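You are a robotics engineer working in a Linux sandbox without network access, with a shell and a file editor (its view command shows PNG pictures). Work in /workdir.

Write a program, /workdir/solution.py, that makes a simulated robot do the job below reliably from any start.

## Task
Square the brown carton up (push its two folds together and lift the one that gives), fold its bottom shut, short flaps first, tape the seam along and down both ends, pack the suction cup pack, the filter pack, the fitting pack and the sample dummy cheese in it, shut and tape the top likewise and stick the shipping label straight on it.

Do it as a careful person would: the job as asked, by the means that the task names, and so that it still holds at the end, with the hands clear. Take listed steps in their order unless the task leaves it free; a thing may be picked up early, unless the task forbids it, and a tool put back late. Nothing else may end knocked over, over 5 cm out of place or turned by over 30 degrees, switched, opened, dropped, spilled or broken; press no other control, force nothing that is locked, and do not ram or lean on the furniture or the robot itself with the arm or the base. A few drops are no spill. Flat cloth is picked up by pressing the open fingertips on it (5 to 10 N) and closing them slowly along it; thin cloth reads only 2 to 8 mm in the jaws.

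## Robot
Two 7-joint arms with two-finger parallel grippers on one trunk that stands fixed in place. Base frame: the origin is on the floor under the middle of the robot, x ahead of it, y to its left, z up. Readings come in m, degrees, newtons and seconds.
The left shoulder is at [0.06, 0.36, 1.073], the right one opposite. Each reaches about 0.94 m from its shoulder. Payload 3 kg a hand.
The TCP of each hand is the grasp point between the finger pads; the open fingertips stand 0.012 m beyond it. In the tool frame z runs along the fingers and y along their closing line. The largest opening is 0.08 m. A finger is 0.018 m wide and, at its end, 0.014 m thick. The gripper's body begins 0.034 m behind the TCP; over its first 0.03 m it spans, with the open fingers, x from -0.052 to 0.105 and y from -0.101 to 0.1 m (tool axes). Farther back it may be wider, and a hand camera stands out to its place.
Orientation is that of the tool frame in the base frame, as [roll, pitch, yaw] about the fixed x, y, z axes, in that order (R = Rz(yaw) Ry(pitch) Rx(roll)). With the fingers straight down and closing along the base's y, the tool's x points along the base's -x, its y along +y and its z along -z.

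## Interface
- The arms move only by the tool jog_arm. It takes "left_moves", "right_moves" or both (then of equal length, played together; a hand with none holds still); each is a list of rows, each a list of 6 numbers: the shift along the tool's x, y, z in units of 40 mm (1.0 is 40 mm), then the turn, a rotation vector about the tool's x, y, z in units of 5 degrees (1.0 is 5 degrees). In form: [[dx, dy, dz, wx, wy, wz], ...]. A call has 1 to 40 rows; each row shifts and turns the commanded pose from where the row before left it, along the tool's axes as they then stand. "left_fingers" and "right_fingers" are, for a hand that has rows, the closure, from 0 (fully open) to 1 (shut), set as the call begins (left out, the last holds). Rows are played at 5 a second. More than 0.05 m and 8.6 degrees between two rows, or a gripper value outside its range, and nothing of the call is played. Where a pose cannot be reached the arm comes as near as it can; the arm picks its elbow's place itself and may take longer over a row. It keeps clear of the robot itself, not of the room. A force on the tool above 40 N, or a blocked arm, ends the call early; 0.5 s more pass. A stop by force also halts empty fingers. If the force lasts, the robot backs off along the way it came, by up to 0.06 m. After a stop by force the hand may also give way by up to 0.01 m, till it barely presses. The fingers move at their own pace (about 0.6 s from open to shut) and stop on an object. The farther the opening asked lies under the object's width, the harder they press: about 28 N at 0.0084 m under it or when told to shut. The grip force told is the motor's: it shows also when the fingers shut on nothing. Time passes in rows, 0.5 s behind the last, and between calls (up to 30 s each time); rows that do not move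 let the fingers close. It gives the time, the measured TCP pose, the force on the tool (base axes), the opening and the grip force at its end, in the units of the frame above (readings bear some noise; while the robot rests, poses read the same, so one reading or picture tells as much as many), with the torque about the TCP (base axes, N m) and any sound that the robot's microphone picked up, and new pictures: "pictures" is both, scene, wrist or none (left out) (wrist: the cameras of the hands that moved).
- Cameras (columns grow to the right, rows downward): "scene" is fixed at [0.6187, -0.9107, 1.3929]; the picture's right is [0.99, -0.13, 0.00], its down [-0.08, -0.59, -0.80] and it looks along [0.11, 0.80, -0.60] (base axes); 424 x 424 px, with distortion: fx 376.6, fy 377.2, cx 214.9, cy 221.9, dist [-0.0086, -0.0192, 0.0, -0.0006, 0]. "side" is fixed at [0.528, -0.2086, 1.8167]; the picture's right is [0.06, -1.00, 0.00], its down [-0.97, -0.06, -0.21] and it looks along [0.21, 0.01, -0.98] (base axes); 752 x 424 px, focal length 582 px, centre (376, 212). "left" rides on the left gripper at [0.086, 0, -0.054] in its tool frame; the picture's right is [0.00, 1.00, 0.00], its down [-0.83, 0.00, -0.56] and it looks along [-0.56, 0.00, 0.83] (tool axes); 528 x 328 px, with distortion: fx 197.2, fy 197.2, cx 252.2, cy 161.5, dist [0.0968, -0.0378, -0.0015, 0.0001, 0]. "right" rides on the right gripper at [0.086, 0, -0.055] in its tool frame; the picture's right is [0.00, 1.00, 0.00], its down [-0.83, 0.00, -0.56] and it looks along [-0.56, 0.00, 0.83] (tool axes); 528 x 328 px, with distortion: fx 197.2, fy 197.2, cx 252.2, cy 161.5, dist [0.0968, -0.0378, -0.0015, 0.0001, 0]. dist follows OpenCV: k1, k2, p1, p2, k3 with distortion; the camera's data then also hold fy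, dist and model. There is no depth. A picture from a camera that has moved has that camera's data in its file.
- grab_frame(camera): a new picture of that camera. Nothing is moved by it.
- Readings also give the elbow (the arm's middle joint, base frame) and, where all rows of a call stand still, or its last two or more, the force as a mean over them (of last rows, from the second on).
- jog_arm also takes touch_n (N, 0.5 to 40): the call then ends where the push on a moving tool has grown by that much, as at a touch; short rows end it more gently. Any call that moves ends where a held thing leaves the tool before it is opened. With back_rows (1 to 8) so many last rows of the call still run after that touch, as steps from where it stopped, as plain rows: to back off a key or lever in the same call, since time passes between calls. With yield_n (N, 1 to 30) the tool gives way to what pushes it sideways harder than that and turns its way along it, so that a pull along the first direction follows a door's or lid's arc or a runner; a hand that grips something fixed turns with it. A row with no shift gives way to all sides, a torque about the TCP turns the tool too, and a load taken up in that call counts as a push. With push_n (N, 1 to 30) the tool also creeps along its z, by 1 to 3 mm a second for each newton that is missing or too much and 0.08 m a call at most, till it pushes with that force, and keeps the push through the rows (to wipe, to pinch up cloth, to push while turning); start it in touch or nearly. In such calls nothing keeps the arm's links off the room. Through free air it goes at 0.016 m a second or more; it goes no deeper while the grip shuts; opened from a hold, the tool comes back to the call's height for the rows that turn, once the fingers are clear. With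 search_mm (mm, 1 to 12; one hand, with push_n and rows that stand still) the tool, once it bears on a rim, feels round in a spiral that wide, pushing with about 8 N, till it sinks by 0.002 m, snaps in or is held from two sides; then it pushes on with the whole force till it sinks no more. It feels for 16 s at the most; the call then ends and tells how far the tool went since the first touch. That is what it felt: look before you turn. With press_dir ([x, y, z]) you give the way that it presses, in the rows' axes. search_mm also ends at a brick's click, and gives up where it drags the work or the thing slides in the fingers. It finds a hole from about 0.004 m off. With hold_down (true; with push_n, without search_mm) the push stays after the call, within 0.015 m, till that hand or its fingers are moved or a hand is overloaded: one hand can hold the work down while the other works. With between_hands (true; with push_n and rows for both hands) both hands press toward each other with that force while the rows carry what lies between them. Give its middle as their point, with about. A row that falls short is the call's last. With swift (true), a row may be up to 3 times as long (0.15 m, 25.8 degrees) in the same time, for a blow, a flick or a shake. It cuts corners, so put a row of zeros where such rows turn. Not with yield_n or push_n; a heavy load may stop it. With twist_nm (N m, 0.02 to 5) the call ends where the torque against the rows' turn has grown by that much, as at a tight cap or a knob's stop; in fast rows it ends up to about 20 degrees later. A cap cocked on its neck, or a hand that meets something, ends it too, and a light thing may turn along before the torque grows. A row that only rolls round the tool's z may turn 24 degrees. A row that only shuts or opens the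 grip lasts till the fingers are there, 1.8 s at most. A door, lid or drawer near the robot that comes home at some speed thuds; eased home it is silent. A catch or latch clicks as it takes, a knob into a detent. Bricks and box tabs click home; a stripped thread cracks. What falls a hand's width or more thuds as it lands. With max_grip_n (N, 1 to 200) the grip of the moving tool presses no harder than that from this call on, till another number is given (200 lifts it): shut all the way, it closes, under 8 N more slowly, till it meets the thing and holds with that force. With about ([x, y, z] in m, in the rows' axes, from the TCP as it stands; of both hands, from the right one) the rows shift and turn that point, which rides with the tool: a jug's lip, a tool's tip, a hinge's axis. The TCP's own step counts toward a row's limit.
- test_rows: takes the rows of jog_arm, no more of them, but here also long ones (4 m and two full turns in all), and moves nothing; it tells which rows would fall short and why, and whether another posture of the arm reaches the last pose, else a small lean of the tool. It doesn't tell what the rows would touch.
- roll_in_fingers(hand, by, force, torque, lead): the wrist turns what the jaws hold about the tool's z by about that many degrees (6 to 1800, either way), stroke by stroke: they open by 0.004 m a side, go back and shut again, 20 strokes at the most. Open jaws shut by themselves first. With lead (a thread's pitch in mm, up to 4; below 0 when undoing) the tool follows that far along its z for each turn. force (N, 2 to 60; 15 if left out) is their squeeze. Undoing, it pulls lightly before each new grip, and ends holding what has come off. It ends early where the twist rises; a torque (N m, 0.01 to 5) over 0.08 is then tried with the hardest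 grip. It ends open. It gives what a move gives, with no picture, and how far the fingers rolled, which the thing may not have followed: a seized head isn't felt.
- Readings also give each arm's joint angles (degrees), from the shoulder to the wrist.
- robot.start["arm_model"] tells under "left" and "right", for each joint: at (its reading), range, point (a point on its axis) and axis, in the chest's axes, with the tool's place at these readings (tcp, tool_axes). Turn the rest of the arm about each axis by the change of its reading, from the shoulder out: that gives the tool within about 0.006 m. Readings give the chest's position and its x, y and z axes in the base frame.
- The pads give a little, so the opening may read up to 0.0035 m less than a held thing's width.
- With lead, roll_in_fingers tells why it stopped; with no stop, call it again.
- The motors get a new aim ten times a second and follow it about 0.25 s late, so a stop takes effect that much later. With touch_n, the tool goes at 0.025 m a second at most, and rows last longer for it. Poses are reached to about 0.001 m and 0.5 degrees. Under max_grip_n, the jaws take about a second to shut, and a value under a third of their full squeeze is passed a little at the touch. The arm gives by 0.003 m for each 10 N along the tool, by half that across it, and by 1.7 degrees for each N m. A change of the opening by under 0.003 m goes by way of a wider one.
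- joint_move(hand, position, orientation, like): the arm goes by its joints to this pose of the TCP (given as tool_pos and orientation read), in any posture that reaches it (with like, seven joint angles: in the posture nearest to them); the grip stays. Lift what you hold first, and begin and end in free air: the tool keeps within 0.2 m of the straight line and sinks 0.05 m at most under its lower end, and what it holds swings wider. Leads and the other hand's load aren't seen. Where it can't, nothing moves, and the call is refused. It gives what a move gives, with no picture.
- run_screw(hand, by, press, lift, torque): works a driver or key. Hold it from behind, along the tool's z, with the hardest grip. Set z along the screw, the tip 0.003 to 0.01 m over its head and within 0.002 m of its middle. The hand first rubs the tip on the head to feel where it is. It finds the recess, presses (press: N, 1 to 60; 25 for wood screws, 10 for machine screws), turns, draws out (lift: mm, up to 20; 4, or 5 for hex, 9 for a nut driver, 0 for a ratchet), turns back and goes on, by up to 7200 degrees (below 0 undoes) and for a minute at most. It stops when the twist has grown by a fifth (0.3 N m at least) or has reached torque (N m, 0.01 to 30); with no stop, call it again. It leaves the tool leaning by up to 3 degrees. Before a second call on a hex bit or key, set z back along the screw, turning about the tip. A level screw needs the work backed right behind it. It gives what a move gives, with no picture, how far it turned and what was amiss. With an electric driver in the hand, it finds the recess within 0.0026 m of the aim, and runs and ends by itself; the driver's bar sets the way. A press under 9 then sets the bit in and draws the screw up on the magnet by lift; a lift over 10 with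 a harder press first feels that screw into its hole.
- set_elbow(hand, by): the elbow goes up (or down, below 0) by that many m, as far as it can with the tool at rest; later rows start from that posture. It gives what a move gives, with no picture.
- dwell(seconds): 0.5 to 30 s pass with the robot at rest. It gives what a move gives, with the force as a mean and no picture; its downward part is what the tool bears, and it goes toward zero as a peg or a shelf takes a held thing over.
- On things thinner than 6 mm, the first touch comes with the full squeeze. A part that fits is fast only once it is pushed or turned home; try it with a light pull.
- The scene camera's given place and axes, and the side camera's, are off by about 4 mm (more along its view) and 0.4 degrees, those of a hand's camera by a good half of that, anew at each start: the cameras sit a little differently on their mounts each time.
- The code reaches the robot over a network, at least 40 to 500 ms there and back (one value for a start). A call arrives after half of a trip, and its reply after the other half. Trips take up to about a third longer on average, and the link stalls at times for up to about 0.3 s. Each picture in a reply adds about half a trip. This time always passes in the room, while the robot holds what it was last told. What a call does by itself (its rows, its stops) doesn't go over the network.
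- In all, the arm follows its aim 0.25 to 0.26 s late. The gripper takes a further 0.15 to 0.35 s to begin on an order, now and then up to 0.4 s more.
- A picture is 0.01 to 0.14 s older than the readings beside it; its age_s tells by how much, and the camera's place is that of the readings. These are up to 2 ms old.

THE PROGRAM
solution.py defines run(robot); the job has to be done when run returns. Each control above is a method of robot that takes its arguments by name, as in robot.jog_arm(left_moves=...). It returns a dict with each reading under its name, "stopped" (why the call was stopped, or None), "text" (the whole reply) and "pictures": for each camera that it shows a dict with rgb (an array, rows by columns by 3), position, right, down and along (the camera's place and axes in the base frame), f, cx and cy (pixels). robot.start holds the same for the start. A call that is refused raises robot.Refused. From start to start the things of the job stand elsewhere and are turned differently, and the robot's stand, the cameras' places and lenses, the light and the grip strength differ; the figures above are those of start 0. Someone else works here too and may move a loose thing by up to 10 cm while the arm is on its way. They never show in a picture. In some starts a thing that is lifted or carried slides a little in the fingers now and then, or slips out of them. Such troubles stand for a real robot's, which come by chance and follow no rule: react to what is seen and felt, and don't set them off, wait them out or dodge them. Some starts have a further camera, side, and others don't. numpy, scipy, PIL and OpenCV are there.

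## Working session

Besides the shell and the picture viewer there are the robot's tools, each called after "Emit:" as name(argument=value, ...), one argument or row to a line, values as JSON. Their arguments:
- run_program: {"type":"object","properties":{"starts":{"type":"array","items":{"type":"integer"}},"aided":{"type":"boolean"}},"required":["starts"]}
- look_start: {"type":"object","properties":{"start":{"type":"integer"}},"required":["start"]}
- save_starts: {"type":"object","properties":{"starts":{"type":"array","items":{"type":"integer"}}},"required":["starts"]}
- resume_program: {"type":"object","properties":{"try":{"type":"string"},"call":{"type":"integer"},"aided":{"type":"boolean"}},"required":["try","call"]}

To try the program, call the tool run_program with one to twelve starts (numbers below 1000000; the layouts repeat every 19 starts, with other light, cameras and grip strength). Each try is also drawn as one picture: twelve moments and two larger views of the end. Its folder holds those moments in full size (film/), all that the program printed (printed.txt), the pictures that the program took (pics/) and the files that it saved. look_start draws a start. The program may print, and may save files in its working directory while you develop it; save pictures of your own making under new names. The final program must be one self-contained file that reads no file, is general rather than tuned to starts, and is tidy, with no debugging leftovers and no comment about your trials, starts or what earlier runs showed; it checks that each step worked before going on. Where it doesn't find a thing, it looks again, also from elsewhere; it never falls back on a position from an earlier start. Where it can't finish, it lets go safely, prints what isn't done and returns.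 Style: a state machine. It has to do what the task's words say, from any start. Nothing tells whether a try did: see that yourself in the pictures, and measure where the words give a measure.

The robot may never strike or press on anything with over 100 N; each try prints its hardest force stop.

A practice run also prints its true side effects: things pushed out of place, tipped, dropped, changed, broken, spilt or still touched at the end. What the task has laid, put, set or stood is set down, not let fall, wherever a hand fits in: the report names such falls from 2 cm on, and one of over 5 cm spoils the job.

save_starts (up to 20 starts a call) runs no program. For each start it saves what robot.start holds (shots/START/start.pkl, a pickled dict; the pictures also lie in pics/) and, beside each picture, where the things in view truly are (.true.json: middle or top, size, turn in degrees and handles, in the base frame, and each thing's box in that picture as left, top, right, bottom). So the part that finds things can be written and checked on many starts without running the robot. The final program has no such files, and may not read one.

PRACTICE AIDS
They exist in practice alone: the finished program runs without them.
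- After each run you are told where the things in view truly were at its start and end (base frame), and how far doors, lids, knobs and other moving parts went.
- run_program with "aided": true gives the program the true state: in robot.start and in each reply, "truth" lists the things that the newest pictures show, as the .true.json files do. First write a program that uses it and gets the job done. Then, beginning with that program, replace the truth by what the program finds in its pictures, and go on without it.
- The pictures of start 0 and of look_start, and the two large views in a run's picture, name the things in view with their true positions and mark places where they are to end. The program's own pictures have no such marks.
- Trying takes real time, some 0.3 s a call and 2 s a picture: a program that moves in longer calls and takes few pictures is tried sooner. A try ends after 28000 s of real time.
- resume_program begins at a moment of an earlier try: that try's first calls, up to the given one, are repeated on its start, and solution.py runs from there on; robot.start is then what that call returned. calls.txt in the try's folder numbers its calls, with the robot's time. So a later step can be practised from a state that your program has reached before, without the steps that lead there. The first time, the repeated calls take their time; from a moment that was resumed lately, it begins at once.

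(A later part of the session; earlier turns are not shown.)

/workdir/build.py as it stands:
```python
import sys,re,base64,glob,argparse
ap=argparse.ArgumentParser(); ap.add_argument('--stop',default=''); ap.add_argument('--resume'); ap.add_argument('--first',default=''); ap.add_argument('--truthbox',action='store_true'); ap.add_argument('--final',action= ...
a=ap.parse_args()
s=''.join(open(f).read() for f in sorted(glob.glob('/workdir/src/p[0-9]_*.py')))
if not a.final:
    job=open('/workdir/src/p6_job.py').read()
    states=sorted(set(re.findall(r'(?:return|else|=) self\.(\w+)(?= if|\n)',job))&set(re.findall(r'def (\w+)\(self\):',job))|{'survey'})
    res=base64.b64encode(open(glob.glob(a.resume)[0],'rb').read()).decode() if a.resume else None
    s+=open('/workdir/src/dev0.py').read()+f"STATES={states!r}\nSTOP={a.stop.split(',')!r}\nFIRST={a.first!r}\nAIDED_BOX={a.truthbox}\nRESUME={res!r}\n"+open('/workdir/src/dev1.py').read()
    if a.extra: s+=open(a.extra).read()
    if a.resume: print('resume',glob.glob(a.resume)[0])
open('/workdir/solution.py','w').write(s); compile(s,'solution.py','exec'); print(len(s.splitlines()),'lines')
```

```bash
cd /workdir && sed -n 290,312p src/p6_job.py; sed -n 562,856p src/p6_job.py; sed -n 926,940p src/p6_job.py
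```

```text
    def see_label(self, shots=()):
        return self.search("label", lambda s: LABEL.find(s, self.on_table(0.88, 0.05), (0.13, 0.25)),
                           [("left", 0.74, 0.1), ("right", 0.74, -0.1), ("left", 0.74, 0.22)], shots)

    def locate_box(self, shot):
        """Takes the standing carton's place from this picture, looking farther afield if it isn't plain nearby."""
        for reach, least in ((0.03 if self.flaps == "up" else 0.018, 0.46), (0.11, 0.35)):
            box, skew = find_box(shot, self.box, self.skew, self.flaps, reach)
            if box.score > least:
                self.box, self.skew = box, skew
                return True
        return False

    def see_box(self, way=X):
        """Looks down at the standing carton and gives the picture."""
        self.stand_by("left", beside=self.box.p[1])
        for aside, above in ((0.0, 0.17), (-0.05, 0.22)):
            shot = self.look_from("right", *self.box.at(0, aside, above), way)
            if self.locate_box(shot):
                return shot
        raise Setback("the carton is not to be seen")

    # ------------------------------------------------------------ making room
    def spread_flaps(self):
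        """Bends both long flaps outward, out of the way of the hands."""
        arms, box = self.arms, self.box
        stages = ((20, 60), (-10, 62), (-40, 66), (-65, 72), (-90, 80), (-112, 85))
        left, right = ([on_long_flap(box, hand, -0.015, fold, 0.058, dip, -1) for fold, dip in stages]
                       for hand in HANDS)
        self.travel(left=arms.within_reach("left", left[0].up(0.035)), right=right[0].up(0.035), lf=0.4, rf=0.4)
        self.reach_in(left=left[0], right=right[0], force=8)
        arms.move(left, right, step=0.01)
        if min(arms.force(hand)[2] for hand in HANDS) < 2:
            raise Setback("a long flap was missed")
        self.flaps = "spread"
        arms.move(left=arms.within_reach("left", left[-1].up(0.08)), right=right[-1].up(0.08), step=0.02)
        return self.pack if self.upright else self.fold_short_flaps

    def fold_short_flaps(self):
        """Folds both short flaps in, as far beyond level as there is room for, so that they stay down."""
        arms, box = self.arms, self.box
        stages = [(-15, 0.052), (10, 0.05), (35, 0.045), (60, 0.04), (85, 0.036)]
        stages += [(103, 0.035)] if self.upright else [(105, 0.033), (118, 0.032)]
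        left, right = ([on_short_flap(box, hand, *stage) for stage in stages] for hand in HANDS)
        before = left[0].shifted(-0.02 * box.along)
        self.stand_by(*HANDS)
        self.travel(left=before, lf=0.3)
        # The right elbow needs time to make way for the left wrist, so the hand comes in slowly from the side.
        self.travel(right=right[0].shifted(0.04 * Z - 0.1 * box.across), rf=0.3)
        arms.go("right", right[0].up(0.035), step=0.01)
        self.reach_in(left=left[0], right=right[0], force=4)
        self.flaps = "folding"
        arms.move(left[:5], right[:5], step=0.007, turn=4)
        arms.move(left[5:], right[5:], step=0.005, turn=4, touch_n=10)
        arms.wait(8 if self.upright else 2)
        if min(arms.force(hand)[2] for hand in HANDS) < 1.5:
            raise Setback("a short flap was missed")
        arms.move(left[-2:2:-1], right[-2:2:-1], step=0.012)
        arms.go("right", right[0].up(0.03), step=0.012)
        self.stand_by("right")
        arms.go("left", before, step=0.012)
        return self.fold_left_flap

    def fold_left_flap(self):
        """The right hand holds both short flaps down while the left hand folds its long flap over them."""
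        arms, box = self.arms, self.box
        way = long_flap_way(box, "left")
        holder = pointing(box.at(0, -0.045, -0.009), box.across, 90)
        self.travel(left=way[0].shifted(0.035 * box.across), right=holder.up(0.065), lf=0.7, rf=0)
        stopped = arms.go("right", holder, touch_n=18, step=0.005)
        if arms.pose("right").tip[2] > box.p[2] if stopped else arms.force("right")[2] < 1.5:
            raise Setback("the short flaps are not under the fingers")
        self.flaps = "half shut"
        self.fold_down("left", way)
        arms.go("right", holder.up(0.08))
        arms.press("left", 12, hold_down=True)
        return self.fold_right_flap

    def fold_right_flap(self):
        arms, box = self.arms, self.box
        way, left = long_flap_way(box, "right"), long_flap_way(box, "left")
        beside = way[0].shifted(-0.035 * box.across)
        arms.go("right", [beside.up(0.08), beside], 0)
        self.fold_down("right", way)
        left_holds, self.flaps = self.flaps == "half shut", "ajar"
        if left_holds:
            arms.go("left", [*left[-3:3:-1], left[4].up(0.06)], step=0.018)
        return self.hold_flaps

    def fold_down(self, hand, way):
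        arms = self.arms
        arms.go(hand, way[:5], 0.7, step=0.012)
        arms.go(hand, way[5:], touch_n=16, step=0.005)
        if norm(arms.pose(hand).p - way[-1].p) > 0.009 or arms.force(hand)[2] < 2:
            raise Setback(f"the {hand} flap doesn't fold down")

    def hold_flaps(self):
        """The left hand holds both long flaps down at the near end, which frees the right hand."""
        arms, box = self.arms, self.box
        straddle = pointing(box.at(-0.082, 0, 0.006), box.along, 60)
        arc = ((0.022, 0.085), (0.022, 0.042), (0.014, 0.034), (0.0064, 0.024), (0.0016, 0.012), (0, 0.004))
        way = [straddle.shifted(aside * box.across + above * Z) for aside, above in arc]
        arms.go("left", way[0], 0.3, step=0.025)
        arms.go("left", way[1:], step=0.012)
        arms.press("left", 15, rows=12, hold_down=True)
        if abs(arms.pose("left").tip[2] - box.p[2] - 0.006) > 0.005:
            raise Setback("the long flaps don't go down level")
        self.flaps = "shut"
        arms.go("right", arms.aim["right"].shifted(0.05 * Z - 0.03 * box.across), 0)
        return self.see_seam

    def see_seam(self):
        """Looks where the shut carton stands, and that the left hand holds it astride the seam."""
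        if not self.locate_box(self.look_from("right", *self.box.at(0.04, 0, 0.14), self.box.across)):
            raise Setback("the shut carton is not to be seen")
        offset = self.arms.pose("left").tip - self.box.at(-0.082)
        if abs(offset @ self.box.across) > 0.018 or abs(offset @ self.box.along) > 0.022:
            raise Setback("the carton has moved under the left hand")
        return self.take_gun

    # ------------------------------------------------------------ taping

    def take_gun(self):
        arms = self.arms
        for _ in range(4):
            old, gun = self.site.gun, self.see_gun()
            if gun is None:
                return self.fetch_gun
            self.site.gun = gun
            if norm(gun.p - old.p) < 0.02:
                break
        self.gun_home = self.gun_home or gun
        self.gun_tilt, self.gun_length = 41.0, 0.235
        grip = on_lying_gun(gun)
        self.travel_down("right", grip, 0.3)
        self.reach_in(right=grip)
        self.load = Grip("right", grip, 0.023)
        arms.grip("right", 1)
        self.check_grip()
        self.undone.setdefault("put the tape gun back")
        arms.go("right", grip.up(0.11), step=0.012)
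        arms.true_up("right")
        self.load = self.load._replace(pose=on_lying_gun(self.gun_home, 28))
        self.check_grip()
        return self.return_gun if self.flaps == "taped" else self.aim_gun

    def roller(self, a, h, lean):
        """The right hand's pose with the gun's roller over the seam, a from its middle and h above the rim."""
        return on_gun(self.box.at(a, 0, h), -self.box.along, lean, self.gun_tilt, self.gun_length)

    def roller_offset(self):
        """The roller's place in the tool's axes."""
        model = self.roller(0, 0, 0)
        return model.R.T @ (self.box.p - model.p)

    def roller_place(self):
        """Where the roller is by the hand's readings: how far along the seam and how far above the rim."""
        hand = self.arms.pose("right")
        offset = hand.p + hand.R @ self.roller_offset() - self.box.p
        return offset @ self.box.along, offset[2]

    def gun_beside(self, a):
        """Two poses of the upright gun to the right of the carton: just above the table and just above the rim."""
        heights = self.table + 0.06 - self.box.p[2], 0.04
        return [self.roller(a, height, 12).shifted(-0.15 * self.box.across) for height in heights]

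    def swing_gun(self, start, goal):
        """Poses that turn the gun from start to goal while its head goes straight and so stays near the table."""
        offset, way = self.roller_offset(), []
        for f in np.linspace(0.125, 1, 8):
            R = self.arms.between("right", start, goal, f).R
            head = (1 - f) * (start.p + start.R @ offset) + f * (goal.p + goal.R @ offset)
            way.append(self.arms.within_reach("right", Pose(head - R @ offset, R)))
        return way

    def roller_touch(self, a, h, lean, force):
        """Goes toward this place of the roller till it touches, and tells where that is."""
        if not self.arms.go("right", self.roller(a, h, lean), touch_n=force, step=0.003):
            raise Setback("the tape gun's roller has missed the carton")
        return self.roller_place()

    def aim_gun(self):
        """Brings the roller in line with the seam, as the left hand's camera sees it, and against the far end."""
        arms, box, roller = self.arms, self.box, self.roller
        low, high = self.gun_beside(0.07)
        way = [*self.swing_gun(arms.aim["right"], low), high, roller(0.1, 0.04, 12), roller(0.135, 0.03, 12)]
        arms.go("right", way, step=0.03, turn=7)
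        for _ in range(4):
            aside = find_roller(self.look("left"), box.at(0.135, 0, 0.03), box.across)
            if aside is None or abs(aside) < 0.0025:
                break
            self.gun_tilt += np.degrees(aside / 0.209)
            arms.go("right", [roller(0.135, 0.03, 12)] * 2, turn=3)
        self.check_grip()
        if aside is None or abs(aside) > 0.005:
            raise Setback("the tape gun's roller is not to be seen over the seam")
        depth = self.TAPE_LEG[self.upright]
        arms.go("right", [roller(0.135, -0.01, 10), roller(0.133, -depth, 4), roller(0.133, -depth, 4)], step=0.015)
        arms.heard.clear()
        self.box = Place(box.at(self.roller_touch(0.102, -depth, 4, 2)[0] - 0.1205), box.yaw)
        self.roller_height = 0.012
        return self.tape_far_half

    def roll_on_end(self, end, height, first_push, turn=0):
        """Rolls up or down the far (1) or near (-1) end to this height, and gives the roller's place there."""
        arms, box, start = self.arms, self.box, self.arms.aim["right"]
        a, h = self.roller_place()
        roller, inward, shift = box.at(a, 0, h), -end * box.along, np.zeros(3)
        # Under load the gun turns in the jaws, so the hand presses in the way that leaves the roller where it is.
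        way = np.cross(box.across, roller - start.p)
        for rolled in (0, 0, 0, 0, 0.25, 0.5, 0.75, 1):
            push = -arms.force("right") @ inward
            if rolled or push < first_push:
                step = np.clip(0.0015 * (self.ROLLER_PUSH - push), -0.008, 0.0035)
                shift += step * (way / (way @ inward) if 1.5 < push < 9 else inward)
                pose = start.turned(rot(box.across, -turn * rolled), roller).shifted(shift).up(rolled * (height - h))
                arms.go("right", [pose] * 4, step=0.005, turn=2)
                self.check_gun()
        return box.at(a, 0, height)

    def roll(self, stations):
        """Rolls along the seam through these (place, lean), keeping the roller's push steady."""
        for a, lean in stations:
            self.arms.go("right", [self.roller(a, self.roller_height, lean)] * 4, step=0.008, turn=3)
            push = self.arms.force("right")[2] + self.GUN_WEIGHT
            self.roller_height += np.clip((push - 7.5) / 3500, -0.002, 0.002)
            self.check_gun()

    def check_gun(self):
        if not self.holds("right"):
            raise Setback("the tape gun has slipped out")

    def tape_runs(self):
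        """Whether tape has been heard to unroll since it was last heard to snap."""
        return [sound for sound in self.arms.heard if sound in ("rip", "snap")][-1:] == ["rip"]

    def tape_far_half(self):
        """Draws the tape up the far end, round the edge and along the seam as far as the left hand allows."""
        arms = self.arms
        self.roll_on_end(1, -0.007, 5.3)
        arms.go("right", [self.roller(0.133, -0.007, 12)] * 2, step=0.008, turn=3)
        arms.true_up("right")
        way = [(0.122, 0.004), (0.118, 0.015), (0.108, 0.02), (0.099, 0.02)]
        arms.go("right", [self.roller(a, h, 12) for a, h in way], step=0.005)
        self.gun_length += (self.roller_touch(0.099, 0.002, 12, 3)[1] - 0.0135) / cos(12)
        self.roll([(0.106, 12), (0.085, 12), (0.06, 12), (0.038, 12)])
        return self.shift_hold

    def shift_hold(self):
        """The left hand makes way for the gun and holds its flap from the side."""
        arms, box = self.arms, self.box
        beside = pointing(box.at(0, 0.058, 0.004), -box.across, 55)
        arms.true_up("left")
        lifted = arms.aim["left"].up(0.04)
        arms.go("left", [lifted, lifted.shifted(0.02 * Z + 0.12 * box.across - 0.03 * box.along),
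                         beside.shifted(0.05 * (Z + box.across))])
        arms.true_up("left")
        arms.go("left", beside.up(0.008), step=0.02)
        arms.press("left", 15, hold_down=True)
        return self.tape_near_half

    def tape_near_half(self):
        self.roll([(0.015, 18), (-0.015, 27), (-0.045, 37), (-0.07, 45), (-0.09, 52), (-0.103, 55)])
        return self.cut_tape

    def cut_tape(self):
        """Takes the tape round the near edge and down the near end, and tips the gun till its blade cuts."""
        arms, box, roller = self.arms, self.box, self.roller
        arc = [roller(-0.109 - 0.017 * sin(k), self.roller_height - 0.01 + 0.017 * cos(k), 55) for k in (20, 55, 90)]
        if arms.go("right", arc + [roller(-0.127, -0.011, 55)], touch_n=12, step=0.005):
            self.roller_height += 0.004
            raise Setback("the tape gun has caught on the carton's edge")
        self.roller_touch(-0.1, -0.011, 55, 2)
        pivot = self.roll_on_end(-1, -self.TAPE_LEG[self.upright], 2.5, 6)
        for turn in (6, 6, 4, 3, 3, 3):
            if self.tape_runs():
                tipped = arms.aim["right"].turned(rot(box.across, turn), pivot)
                arms.press("right", self.ROLLER_PUSH, toward=box.along, to=[tipped] * 3, step=0.006, turn=2)
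        arms.go("right", arms.aim["right"].shifted(-0.04 * box.along), step=0.01)
        arms.true_up("right")
        if self.tape_runs():
            arms.go("right", [roller(-0.145, 0.03, 50), roller(-0.112, 0.025, 55)], step=0.012)
            raise Setback("the tape was not heard to snap")
        self.flaps = "taped"
        arms.true_up("left")
        lifted = arms.aim["left"].shifted(0.06 * Z + 0.03 * box.across)
        arms.move(left=[lifted, lifted.shifted(0.06 * Z + 0.12 * box.across)],
                  right=[roller(-0.155, 0.0, 36), roller(-0.14, 0.06, 26)], step=0.025, turn=6)
        return self.return_gun

    def return_gun(self):
        """Lays the tape gun down where it was found, and looks whether it lies there."""
        arms, home = self.arms, self.gun_home
        arms.true_up("right")
        if self.holds("right"):
            rest, here, way = self.load.pose, arms.aim["right"], []
            if here.p[1] > self.box.p[1] - 0.12:
                low, high = self.gun_beside(0.0)
                here, way = low, [arms.within_reach("right", here.at_height(max(here.p[2], high.p[2]))), high, low]
            arms.go("right", way + self.swing_gun(here, rest.up(0.09)), step=0.03, turn=7)
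            arms.go("right", rest.up(-0.006), touch_n=10, step=0.005)
            if arms.pose("right").p[2] - rest.p[2] > 0.02:
                raise Setback("the tape gun doesn't come down on the table")
            arms.grip("right", 0.3)
            arms.go("right", arms.aim["right"].up(0.1), step=0.025)
        self.load, self.site.gun = None, home
        gun = self.see_gun()
        if gun is None:
            return self.fetch_gun
        self.site.gun = gun
        astray = norm(gun.at(0.1) - home.at(0.1)) > 0.035 or abs(gun.yaw - home.yaw) > 20
        if not astray:
            self.done("put the tape gun back")
        if self.flaps != "taped":
            return self.see_seam if self.flaps == "shut" else self.see_again
        return self.take_gun if astray and self.tries["take_gun"] < 8 else self.check_tape

    def fetch_gun(self):
    def check_tape(self):
        """Looks at the seam from above and at both ends."""
        arms = self.arms
        contrasts = list(tape_contrast(self.see_box(), self.box, [(a, 0.002) for a in np.linspace(-0.095, 0.095, 11)]))
        for end in (-1, 1):
            view = pointing(self.box.at(0.095 * end, 0, 0.04), -end * self.box.along, 90)
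            arms.go("right", [arms.within_reach("right", view.up(0.04)), view])
            contrasts += list(tape_contrast(self.look("right"), self.box, [(0.108 * end, -h) for h in (0.009, 0.028)]))
            arms.go("right", arms.within_reach("right", view.up(0.06)))
        if min(contrasts) < 0.2:
            self.flaps = "ajar"
            raise Setback("tape is missing from the seam or from an end")
        self.done("shut and tape its top" if self.upright else "shut and tape its bottom")
        return self.take_label if self.upright else self.turn_over
```

```bash
cd /workdir && sed -n 108,272p src/p1_arms.py; cat src/dev0.py
```

```text
# ---------------------------------------------------------------- arms

class Arms:
    """Moves the two arms along lists of poses and keeps their newest readings."""

    STRETCH, WRIST_OFFSET, HAND_LENGTH = 0.712, 0.088, 0.21
    ROLL_RANGE = (-209.0, 119.0)

    def __init__(self, robot):
        self.robot = robot
        self.reply = robot.start
        self.heard = []
        chest = np.array(robot.start["chest position"])
        self.shoulder = {h: chest + np.array([0.06, 0.36 * SIDE[h], 0.0]) for h in HANDS}
        self.aim = {h: self.pose(h) for h in HANDS}

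    def pose(self, hand):
        R = Rotation.from_euler("xyz", self.reply[hand + "_orientation"], degrees=True).as_matrix()
        return Pose(np.array(self.reply[hand + "_tool_pos"], float), R)

    def force(self, hand):
        return np.array(self.reply[hand + "_contact_force"], float)

    def width(self, hand):
        return self.reply[hand + "_grip_width"]

    def joints(self, hand):
        return np.array(self.reply[hand + "_joint angles"], float)

    def slack(self, hand, pose):
        """How much farther the arm could stretch in this pose."""
        z = pose.R[..., 2]
        d = pose.p - self.HAND_LENGTH * z - self.shoulder[hand]
        along = np.sum(d * z, axis=-1)
        return self.STRETCH - np.hypot(np.sqrt(np.sum(d * d, axis=-1) - along ** 2) - self.WRIST_OFFSET, along)

    def forearm(self, hand, poses):
        """Points from the wrist toward the shoulder, above which the forearm lies."""
        wrists = poses.p - self.HAND_LENGTH * poses.R[..., 2]
        return np.linspace(wrists, 0.6 * wrists + 0.4 * self.shoulder[hand], 6)

    def within_reach(self, hand, pose):
        """The pose, drawn in toward the shoulder if the arm would fall short of it."""
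        while self.slack(hand, pose) < 0.006:
            pose = pose.shifted(0.003 * unit(self.shoulder[hand] + 0.2 * pose.R[:, 2] - pose.p))
        return pose

    def _roll(self, hand, pose):
        """About the angle that the arm's last joint takes."""
        x, z = pose.R[..., 0], pose.R[..., 2]
        spin = azimuth(x + z * x[..., 2:] / (1 - z[..., 2:]))
        middle = np.mean(self.ROLL_RANGE)
        return middle + wrap(SIDE[hand] * (spin - 180 - azimuth(pose.p - self.shoulder[hand])) - middle)

    def roll_margin(self, hand, pose):
        roll = self._roll(hand, pose)
        return np.minimum(roll - self.ROLL_RANGE[0], self.ROLL_RANGE[1] - roll)

    @staticmethod
    def _lean(pose):
        """The rotation vector that takes fingers from straight down to this pose's direction."""
        axis = np.cross(-Z, pose.R[:, 2])
        return unit(axis) * np.arctan2(norm(axis), -pose.R[2, 2]) if norm(axis) > 1e-9 else np.zeros(3)

    def between(self, hand, a, b, f):
        """A pose part of the way from a to b, turning the way round that the wrist allows."""
        p = a.p + (b.p - a.p) * f
        turn = Rotation.from_matrix(a.R.T @ b.R)
        if turn.magnitude() < 0.6:
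            return Pose(p, a.R @ Rotation.from_rotvec(turn.as_rotvec() * f).as_matrix())
        roll = (1 - f) * self._roll(hand, a) + f * self._roll(hand, b)
        spin = SIDE[hand] * roll + 180 + azimuth(p - self.shoulder[hand])
        lean = Rotation.from_rotvec((1 - f) * self._lean(a) + f * self._lean(b)).as_matrix()
        return Pose(p, lean @ frame(-Z, heading(spin)))

    def _rows_needed(self, hand, a, b, step, turn):
        axes = [self.between(hand, a, b, f).R for f in np.linspace(0, 1, 9)]
        angle = 8 * max(np.degrees(Rotation.from_matrix(r.T @ s).magnitude()) for r, s in zip(axes, axes[1:]))
        return max(1, int(np.ceil(max(norm(b.p - a.p) / step, angle / turn) - 0.02)))

    @staticmethod
    def _rows(start, poses):
        rows = []
        for a, b in zip([start] + poses, poses):
            turn = np.degrees(Rotation.from_matrix(a.R.T @ b.R).as_rotvec())
            rows.append([float(v) for v in (*(a.R.T @ (b.p - a.p) / 0.04), *(turn / 5))])
        return rows

    def _take(self, reply):
        self.reply = reply
        for line in reply["text"].splitlines():
            if line.startswith("heard:"):
                self.heard += [sound.strip() for sound in line[6:].split(",")]

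    def move(self, left=None, right=None, step=0.035, turn=7.5, lf=None, rf=None, spare=3, **options):
        """Moves through the given poses, both hands in step. True if a touch that was asked for ended it."""
        ways = {h: [w] if isinstance(w, Pose) else list(w) for h, w in zip(HANDS, (left, right)) if w is not None}
        paths = {h: [self.aim[h]] for h in ways}
        for i in range(max(len(w) for w in ways.values())):
            legs = {h: (paths[h][-1], w[min(i, len(w) - 1)]) for h, w in ways.items()}
            count = max(self._rows_needed(h, *leg, step, turn) for h, leg in legs.items())
            for h, leg in legs.items():
                paths[h] += [self.between(h, *leg, j / count) for j in range(1, count + 1)]
        for hand, closure in zip(HANDS, (lf, rf)):
            if closure is not None:
                options[hand + "_fingers"] = float(closure)
        for first in range(1, len(next(iter(paths.values()))), 40):
            part = {h: path[first:first + 40] for h, path in paths.items()}
            rows = {h + "_moves": self._rows(self.aim[h], poses) for h, poses in part.items()}
            self._take(self.robot.jog_arm(**rows, **options))
            stopped, short = self.reply["stopped"], "out of reach" in self.reply["text"]
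            for h, poses in part.items():
                adrift = stopped or short or "push_n" in options or norm(self.force(h)) < 2
                self.aim[h] = self.pose(h) if adrift else poses[-1]
            if stopped and "touch_n" in options and "as was asked" in stopped:
                return True
            if stopped:
                raise Setback(stopped)
            if short:
                rest = {h: path[first + self._nearly_reached(spare):] for h, path in paths.items()}
                return all(rest.values()) and self.move(**rest, step=step, turn=turn, spare=spare - 1, **options)
        return False

    def _nearly_reached(self, spare):
        """The number of the row that fell short, if it did so by so little that the move can go on."""
        misses = re.findall(r"row (\d+):.*?short by ([\d.]+) m and ([\d.]+) deg", self.reply["text"])
        if not spare or not misses or any(float(shift) > 0.008 or float(turn) > 4 for _, shift, turn in misses):
            raise Setback("a pose was out of reach")
        return max(int(row) for row, _, _ in misses)

    def go(self, hand, way, closure=None, **options):
        return self.move(**{hand: way, hand[0] + "f": closure}, **options)

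    def true_up(self, *hands):
        """Lets the next move start from the measured pose, which takes out what the arm was off by."""
        for hand in hands:
            self.aim[hand] = self.pose(hand)

    def grip(self, hand, closure, **options):
        self.go(hand, [self.aim[hand]] * 4, closure, **options)
        return self.width(hand)

    def press(self, hand, force, rows=8, toward=-Z, to=None, **options):
        """Presses with this force, standing still or moving on to the given poses."""
        way = [float(v) for v in self.aim[hand].R.T @ toward]
        self.go(hand, to or [self.aim[hand]] * rows, push_n=force, press_dir=way, **options)

    def wound(self, hand):
        q = self.joints(hand)
        return q[1] < 0 or abs(q[0]) > 55 or abs(q[2]) > 40 or abs(q[4]) > 100

    def swing_to(self, hand, pose):
        """Goes to a pose by the joints, into the posture with the elbow up and nothing wound."""
        first = -SIDE[hand] * azimuth(pose.p - self.shoulder[hand])
        like = [float(first), 25.0, 0.0, 95.0, 0.0, 55.0, float(self._roll(hand, pose))]
        orientation = Rotation.from_matrix(pose.R).as_euler("xyz", degrees=True)
        self._take(self.robot.joint_move(hand=hand, position=[float(v) for v in pose.p],
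                                         orientation=[float(v) for v in orientation], like=like))
        self.aim[hand] = self.pose(hand)
        if self.reply["stopped"]:
            raise Setback(self.reply["stopped"])

    def wait(self, seconds):
        self._take(self.robot.dwell(seconds=seconds))


# ======== dev shim
import builtins, pickle, base64, time as _time, traceback
_LOG=open('log.txt','w')
np.set_printoptions(precision=4, suppress=True, linewidth=200)
def log(*a,**k): builtins.print(*a,**k,file=_LOG,flush=True)
def print(*a,**k): builtins.print(*a,**k); log('PRINT',*a,**k)
TRUTH={}
class Spy:
    def __init__(s,r):
        s.r=r; s.start=r.start; s.Refused=r.Refused; s.n=0; s.fresh={}; s.note(r.start); s.pic=0
    def note(s,o):
        t=o.get('truth')
        if t:
            s.fresh={x['name']:x for x in (t['things'] if isinstance(t,dict) else t)}; TRUTH.update(s.fresh)
    def __getattr__(s,name):
        f=getattr(s.r,name)
        def call(**k):
            s.n+=1
            try: o=f(**k)
            except s.r.Refused as e:
                log('#',s.n+BASE,name,'REFUSED',e); raise
            s.note(o)
            if name=='grab_frame':
                p=dict(o['pictures'][k['camera']]); p['truth']=s.fresh if o.get('truth') else {}
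                p['rgb']=cv2.imencode('.png',np.ascontiguousarray(p['rgb']))[1]
                p['caller']=[f.name for f in traceback.extract_stack()[-6:-1]]
                h=k['camera']
                if h in HANDS and getattr(s,'job',None):
                    p['tool']=tuple(s.job.arms.pose(h)); p['extra']={'box':s.job.box and tuple(s.job.box),'state':s.state}
                    if h in s.job.mount: p['mount']=s.job.mount[h]; p['wood']=s.job.wood[h]
                pickle.dump(p,open('shot_%03d_%s.pkl'%(s.n+BASE,k['camera']),'wb'))
                log('#',s.n+BASE,'look',k['camera'],p['caller'][-3:-1]); return o
            if 'time' not in o: return o
            hs=[h for h in HANDS if h+'_moves' in k or k.get('hand')==h] or HANDS
            who=[f for f in traceback.extract_stack()[:-1] if f.name not in ('move','go','grip','press','swing_to','call')][-1]
            out=f"# {s.n+BASE} {who.name}:{who.lineno} t={o['time']:.0f}"
            for h in hs:
                out+=' %s[%.3f %.3f %.3f] F[%.1f %.1f %.1f] w%.4f g%.0f q[%s]'%(h[0].upper(),*o[h+'_tool_pos'],*o[h+'_contact_force'],o[h+'_grip_width'],o[h+'_grasp_force'],' '.join('%.0f'%q for q in o[h+'_joint angles']))
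            for l in o['text'].split('\n'):
                if l.startswith('heard') or 'out of reach' in l: out+=' >>'+l[:200]
            if o['stopped']: out+=' STOP '+('touch' if 'as was asked' in o['stopped'] else o['stopped'][:150])
            log(out); return o
        return call
BASE=0
def angles(arms,cam='scene'):
    arms.robot.fresh={}; arms.robot.grab_frame(camera=cam); new=arms.robot.fresh; c=new.get('brown carton',{})
    log('    truth',c.get('centre'),c.get('yaw'),c.get('tilt'),*sorted(''.join(w[0] for w in k.split()[2:4])+'='+str(round(v['now'])) for k,v in new.items() if 'now' in v))
```

View /workdir/runs/066_start144/film.png

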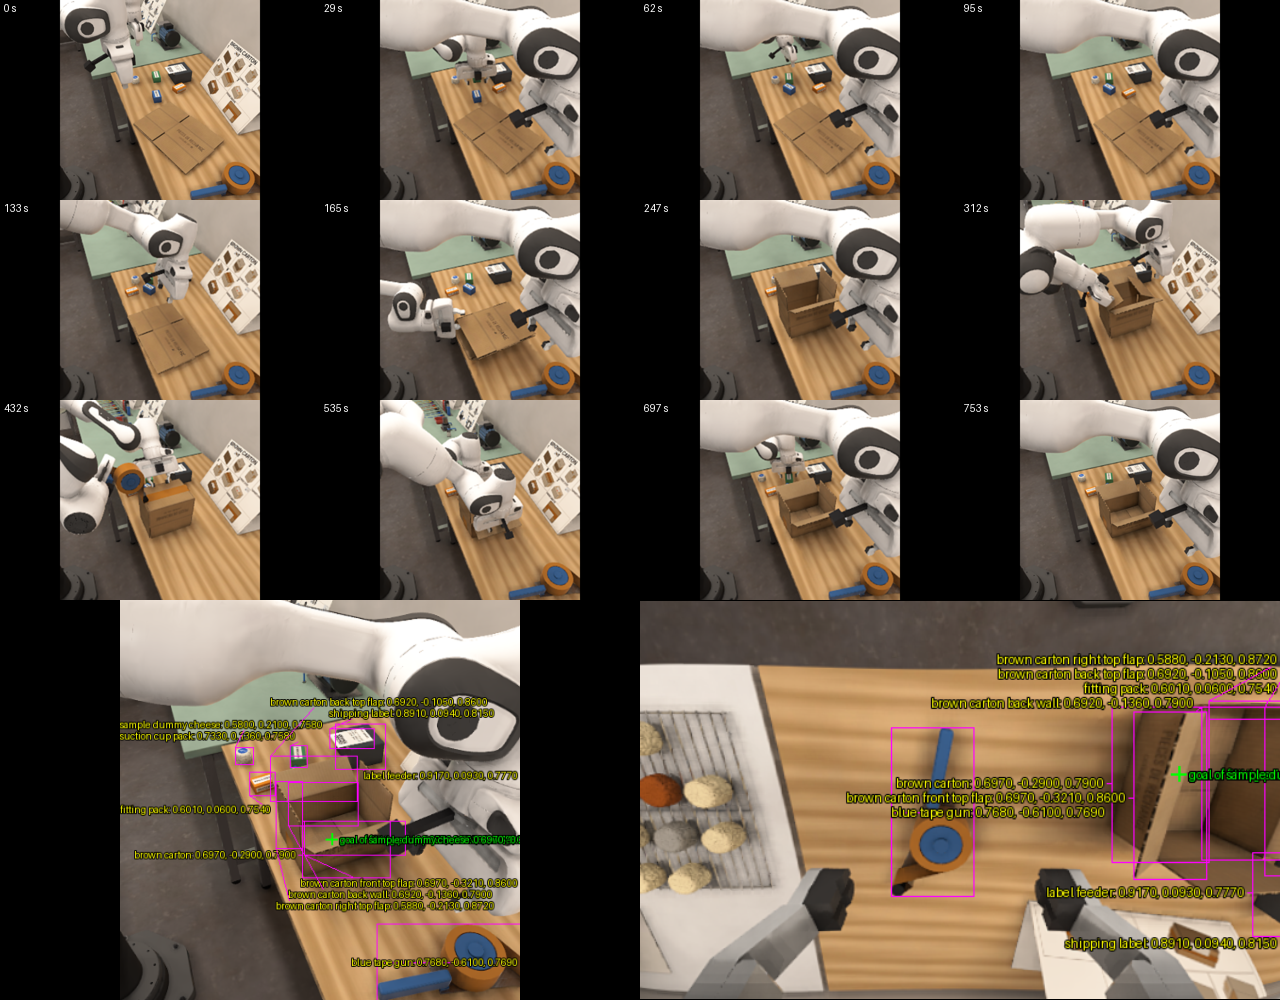

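View /workdir/runs/066_start145/film.png

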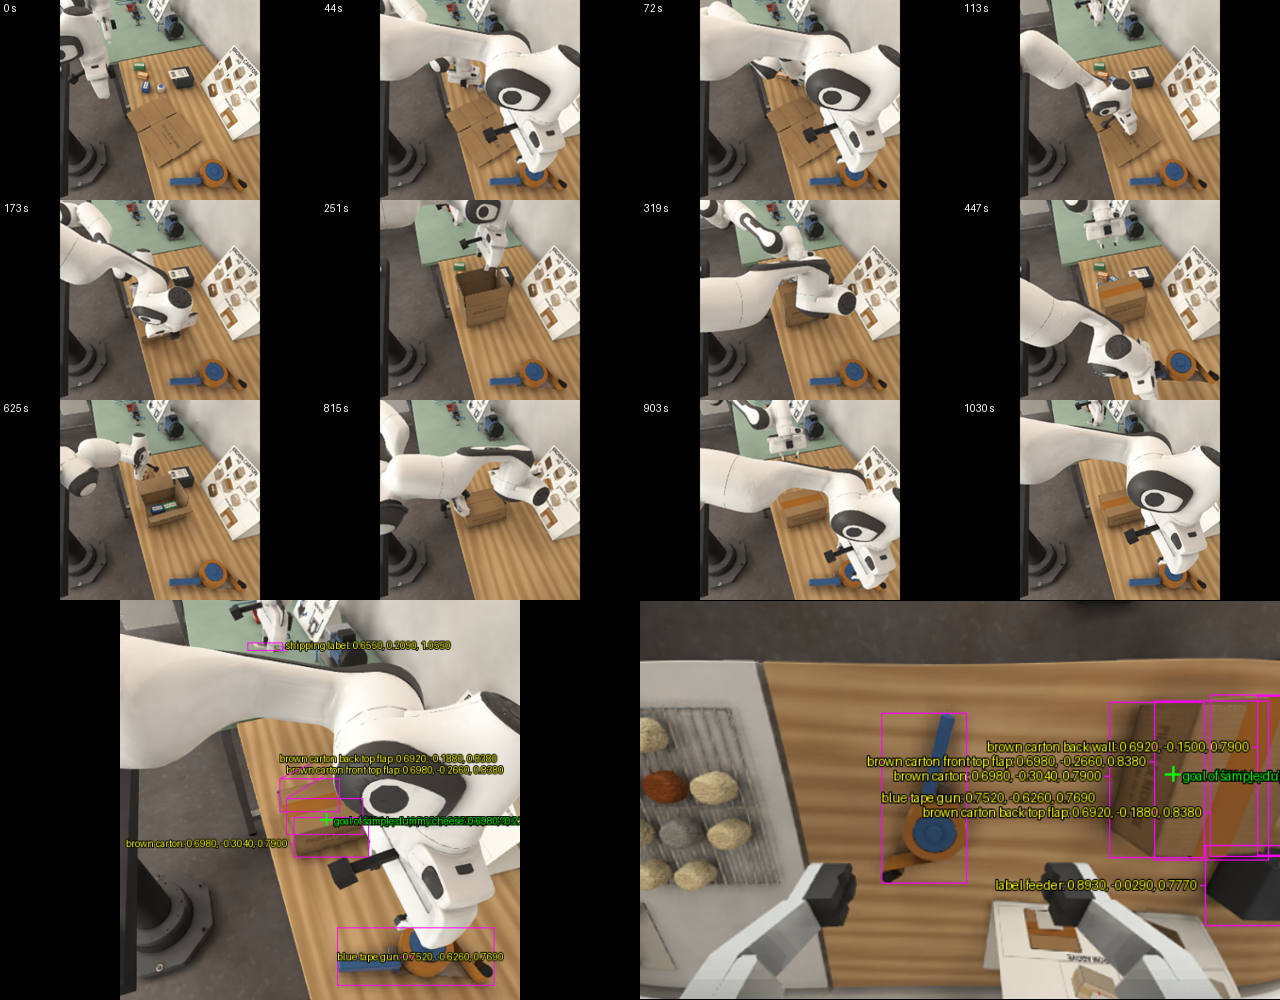

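```bash
cd /workdir && python3 build.py && sed -n 1,70p src/p6_job.py | sed -n 40,54p; sed -n 361,394p src/p6_job.py; sed -n 977,1133p src/p6_job.py
```

```text
2451 lines
    pose = pointing(middle - inward * (half + 0.009 * abs(sin(dip))), inward, dip)
    return pose.turned(rot(box.across, roll), middle)


def label_place(box):
    """Where the label belongs: on the right half of the top, lengthwise."""
    return Place(box.at(0, -0.03), box.yaw)


def on_label(label, hand, a, h):
    """Fingertips over a label on the shut carton; the left hand leans to get that far."""
    pose = pointing(label.at(a, 0, h), -label.along, 75)
    return pose if hand == "right" else pose.turned(rot(label.along, -25), pose.tip).up(0.005)


    def hover(self, item, grip):
        """Looks at an item from just above a grip. Gives the grip put right, or None if the item has moved."""
        hand, old, size = grip.hand, self.site.items[item], item.size
        self.stand_by(OTHER[hand], beside=grip.pose.p[1])
        self.travel(**{hand: grip.pose.up(0.09), hand[0] + "f": 0})
        new = self.site.items[item] = item.find([self.look(hand)], old.p, (0.13, 0.13)) or self.see_item(item)
        if norm(new.p - old.p) > 0.012 or abs(wrap(new.yaw - old.yaw, 180)) > 10 or item.size != size:
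            return None
        return grip.moved(old, new)

    def pick(self, grip):
        arms, hand = self.arms, grip.hand
        self.travel_down(hand, grip.pose, grip.closure)
        self.reach_in(**{hand: grip.pose})
        self.load = grip
        arms.grip(hand, 1)
        self.check_grip()
        arms.go(hand, grip.pose.up(LIFT), step=0.015)
        self.check_grip()

    def travel_down(self, hand, pose, closure):
        self.arms.go(hand, [self.arms.within_reach(hand, pose.up(0.09)), pose.up(0.032)], closure, step=0.015)

    def check_grip(self):
        hand, _, width = self.load
        if not -0.006 < self.arms.width(hand) - width < 0.004:
            raise Setback(f"the {hand} hand's jaws read {self.arms.width(hand):.3f} m instead of {width:.3f} m")

    def set_down(self, grip):
        """Lowers the load till the table bears it, and lets go."""
        self.arms.go(grip.hand, grip.pose.up(-0.008), touch_n=3, step=0.004)
        self.arms.grip(grip.hand, grip.closure)
        self.load = None

    def berth(self, item):
        """Where an item is to stand in the carton: on the floor, else on the pile that it fills best or the lowest."""
        floor, options = self.table + self.FLOOR, []
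        for end in (1, -1):
            place = Place(self.box.at(end * 0.037), self.box.yaw + 90 * (1 - end))
            rim = footprint(place, *item.spans) + item.aside * place.along
            under = [solid for solid in self.packed if solid.place.outside(rim, solid.half).min() < -0.002]
            base, cost = max(under, key=lambda solid: solid.top, default=None), 0
            if base:
                spare = self.box.p[2] - 0.0155 - base.top - item.size[2]
                cost = (spare if spare > 0 else 1 - spare) + 0.5 * (base.place.outside(place.p, base.half) > 0)
            options.append((cost, Place(at_height(place.p, base.top if base else floor), place.yaw)))
        return min(options, key=lambda option: option[0])[1]

    def pack(self):
        """Brings the next item within the right hand's reach or, once it is, sets it into the carton."""
        arms, site, box = self.arms, self.site, self.box
        if not site.items:
            return self.fold_short_flaps
        if self.tries["pack"] > 30:
            raise Setback("packing makes no headway")
        item, solids = next(iter(site.items)), site.open_box(box)
        grip = site.packing_grip(item, box)
        if grip is None:
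            move = site.carry(item, box, solids, solids, True) or site.slide(item, solids, solids)
            if move is None:
                site.items[item] = self.see_item(item)
                raise Setback(f"no hand can get at the {item.name}")
            self.shift_item(item, *move, solids)
            return self.pack
        grip = self.hover(item, grip)
        if grip is None:
            return self.pack
        self.pick(grip)
        berth = self.berth(item)
        pose = pointing(berth.at(0, 0, item.size[2] - item.depth), berth.along, 90)
        self.travel(right=pose.at_height(box.p[2] + 0.125))
        self.check_grip()
        arms.go("right", pose.at_height(box.p[2] + 0.085))
        stacked = berth.p[2] > self.table + 0.02
        arms.go("right", pose.up(-0.003), touch_n=16 if stacked else 24, step=0.005)
        if arms.pose("right").p[2] - pose.p[2] > (0.012 if stacked else 0.032):
            raise Setback(f"the {item.name} doesn't go down into the carton")
        arms.grip("right", 1 - (grip.width + 0.012) / OPENING)
        self.load = None
        arms.go("right", pose.at_height(box.p[2] + 0.1), step=0.025)
        return self.check_packed

    def check_packed(self):
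        """Looks whether the item whose turn it is lies in the carton, and notes the room that it takes there."""
        item = next(iter(self.site.items))
        berth = self.berth(item)
        shot = self.see_box(berth.along)
        floor = at_height(self.box.p, self.table + self.FLOOR)
        inside = 0.085, 0.06
        place = item.find([shot], at_height(floor, berth.p[2]), inside) or item.find([shot], floor, inside)
        if place or item.glimpsed(shot, level_grid(floor + 0.04 * Z, (0.095, 0.065), 0.003)):
            place = place or berth
            self.packed.append(Solid(place, item.half, place.p[2] + item.size[2]))
            del self.site.items[item]
            self.done("pack the " + item.name)
        return self.pack

    # ------------------------------------------------------------ the label

    def take_label(self):
        arms, site = self.arms, self.site
        hand, moved = site.label_plan(self.box, 0.018 if self.tries["take_label"] == 1 else 0.004)
        if norm(moved.p - self.box.p) > 0.01:
            self.push_aside(moved)
            return self.take_label
        old = site.label
        self.stand_by(OTHER[hand], beside=old.p[1])
        site.label = self.see_label([self.look_from(hand, old.p[0] - 0.06, old.p[1], self.table + 0.22)])
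        if norm(site.label.p - old.p) > 0.02 and self.tries["take_label"] < 8:
            return self.take_label
        grip, way = site.label_grip(hand), site.label.along
        self.travel(**{hand: grip.shifted(-0.035 * way), hand[0] + "f": 0.5})
        self.reach_in(**{hand: grip}, force=4)
        # The jaws tilt the stiff label, so they rise before they shut, lest they lever it against the feeder.
        arms.grip(hand, 0.875)
        arms.go(hand, grip.shifted(0.014 * Z + 0.003 * way), step=0.005)
        arms.grip(hand, 1)
        arms.go(hand, grip.shifted(0.07 * Z - 0.04 * way), step=0.006)
        self.labeller = hand
        return self.lay_label

    def push_aside(self, goal):
        self.stand_by("left", beside=goal.p[1])
        self.travel(right=on_wall(self.box, "right", 0.095, 45), rf=0)
        self.arms.go("right", on_wall(goal, "right", 0.075, 45), step=0.008)
        self.arms.go("right", on_wall(goal, "right", 0.1, 45))
        self.box = goal
        self.see_box()

    def lay_label(self):
        """One hand lays the label's free end on the carton, and the other one's camera sees that it is straight."""
        arms, box, hand = self.arms, self.box, self.labeller
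        presser, label = OTHER[hand], label_place(box)
        view, goal = on_label(label, presser, 0.07, 0.065), label.at(0.031)
        lay = Pose(label.at(-0.052, 0, 0.036), frame(box.along - Z, SIDE[hand] * box.across))
        self.stand_by(presser, beside=box.p[1])
        self.travel(**{hand: lay.up(0.03)})
        arms.go(hand, lay, step=0.008)
        self.travel(**{presser: arms.within_reach(presser, view), presser[0] + "f": 0})
        for _ in range(3):
            end = LABEL_END.find([self.look(presser)], goal, (0.009, 0.04))
            if end is None:
                shot = self.look_from(presser, *self.site.label.at(-0.08)[:2], self.table + 0.24)
                if LABEL.find([shot], self.site.label.p, (0.03, 0.03)):
                    raise Setback("the label has stayed on its feeder")
                self.travel(**{presser: arms.within_reach(presser, view)})
            if end is None or abs(end.yaw - box.yaw) < 3.5 and norm(end.p - goal) < 0.007:
                break
            better = lay.turned(rot(Z, box.yaw - end.yaw), end.p).shifted(goal - end.p)
            arms.go(hand, [lay.up(0.025), better.up(0.025), better], step=0.008, turn=4)
            lay = better
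        return self.pin_label

    def pin_label(self):
        """The free hand presses the label's end on, and the other one lets go."""
        arms, box, hand, label = self.arms, self.box, self.labeller, label_place(self.box)
        presser, lay = OTHER[hand], arms.aim[hand]
        arms.go(presser, on_label(label, presser, 0.042, 0.025), self.DAB_CLOSURE[presser], step=0.015)
        if not arms.go(presser, on_label(label, presser, 0.042, -0.01), touch_n=6, step=0.004):
            raise Setback("the carton's top is not to be felt")
        arms.press(presser, 8, rows=5, hold_down=True)
        arms.grip(hand, 0.85)
        arms.go(hand, lay.shifted(-0.04 * box.along), step=0.005)
        arms.go(hand, lay.shifted(-0.05 * box.along + 0.03 * Z + 0.25 * SIDE[hand] * box.across))
        self.stand_by(hand, beside=box.p[1])
        arms.true_up(presser)
        arms.go(presser, arms.aim[presser].up(0.04), step=0.015)
        return self.press_label

    def press_label(self):
        """Looks where the label has come to lie and presses it on along its length."""
        arms, hand = self.arms, OTHER[self.labeller]
        label = STUCK_LABEL.find([self.see_box()], self.box.p, (0.08, 0.06)) or label_place(self.box)
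        self.stand_by(self.labeller, beside=self.box.p[1])
        self.travel(**{hand: on_label(label, hand, 0.042, 0.035), hand[0] + "f": self.DAB_CLOSURE[hand]})
        for a in (0.042, 0, -0.04):
            arms.go(hand, on_label(label, hand, a, 0.014), step=0.015)
            if not arms.go(hand, on_label(label, hand, a, -0.012), touch_n=8, step=0.003):
                raise Setback("the label is not to be felt")
            arms.go(hand, arms.aim[hand].up(0.025), step=0.012)
        return self.check_label

    def check_label(self):
        label = STUCK_LABEL.find([self.see_box()], self.box.p, (0.08, 0.06))
        self.stand_by(*HANDS, beside=self.box.p[1])
        if not label or abs(label.yaw - self.box.yaw) > 6:
            raise Setback("the label is not to be seen straight on the carton")
        self.done("stick the label on")
        return None
```

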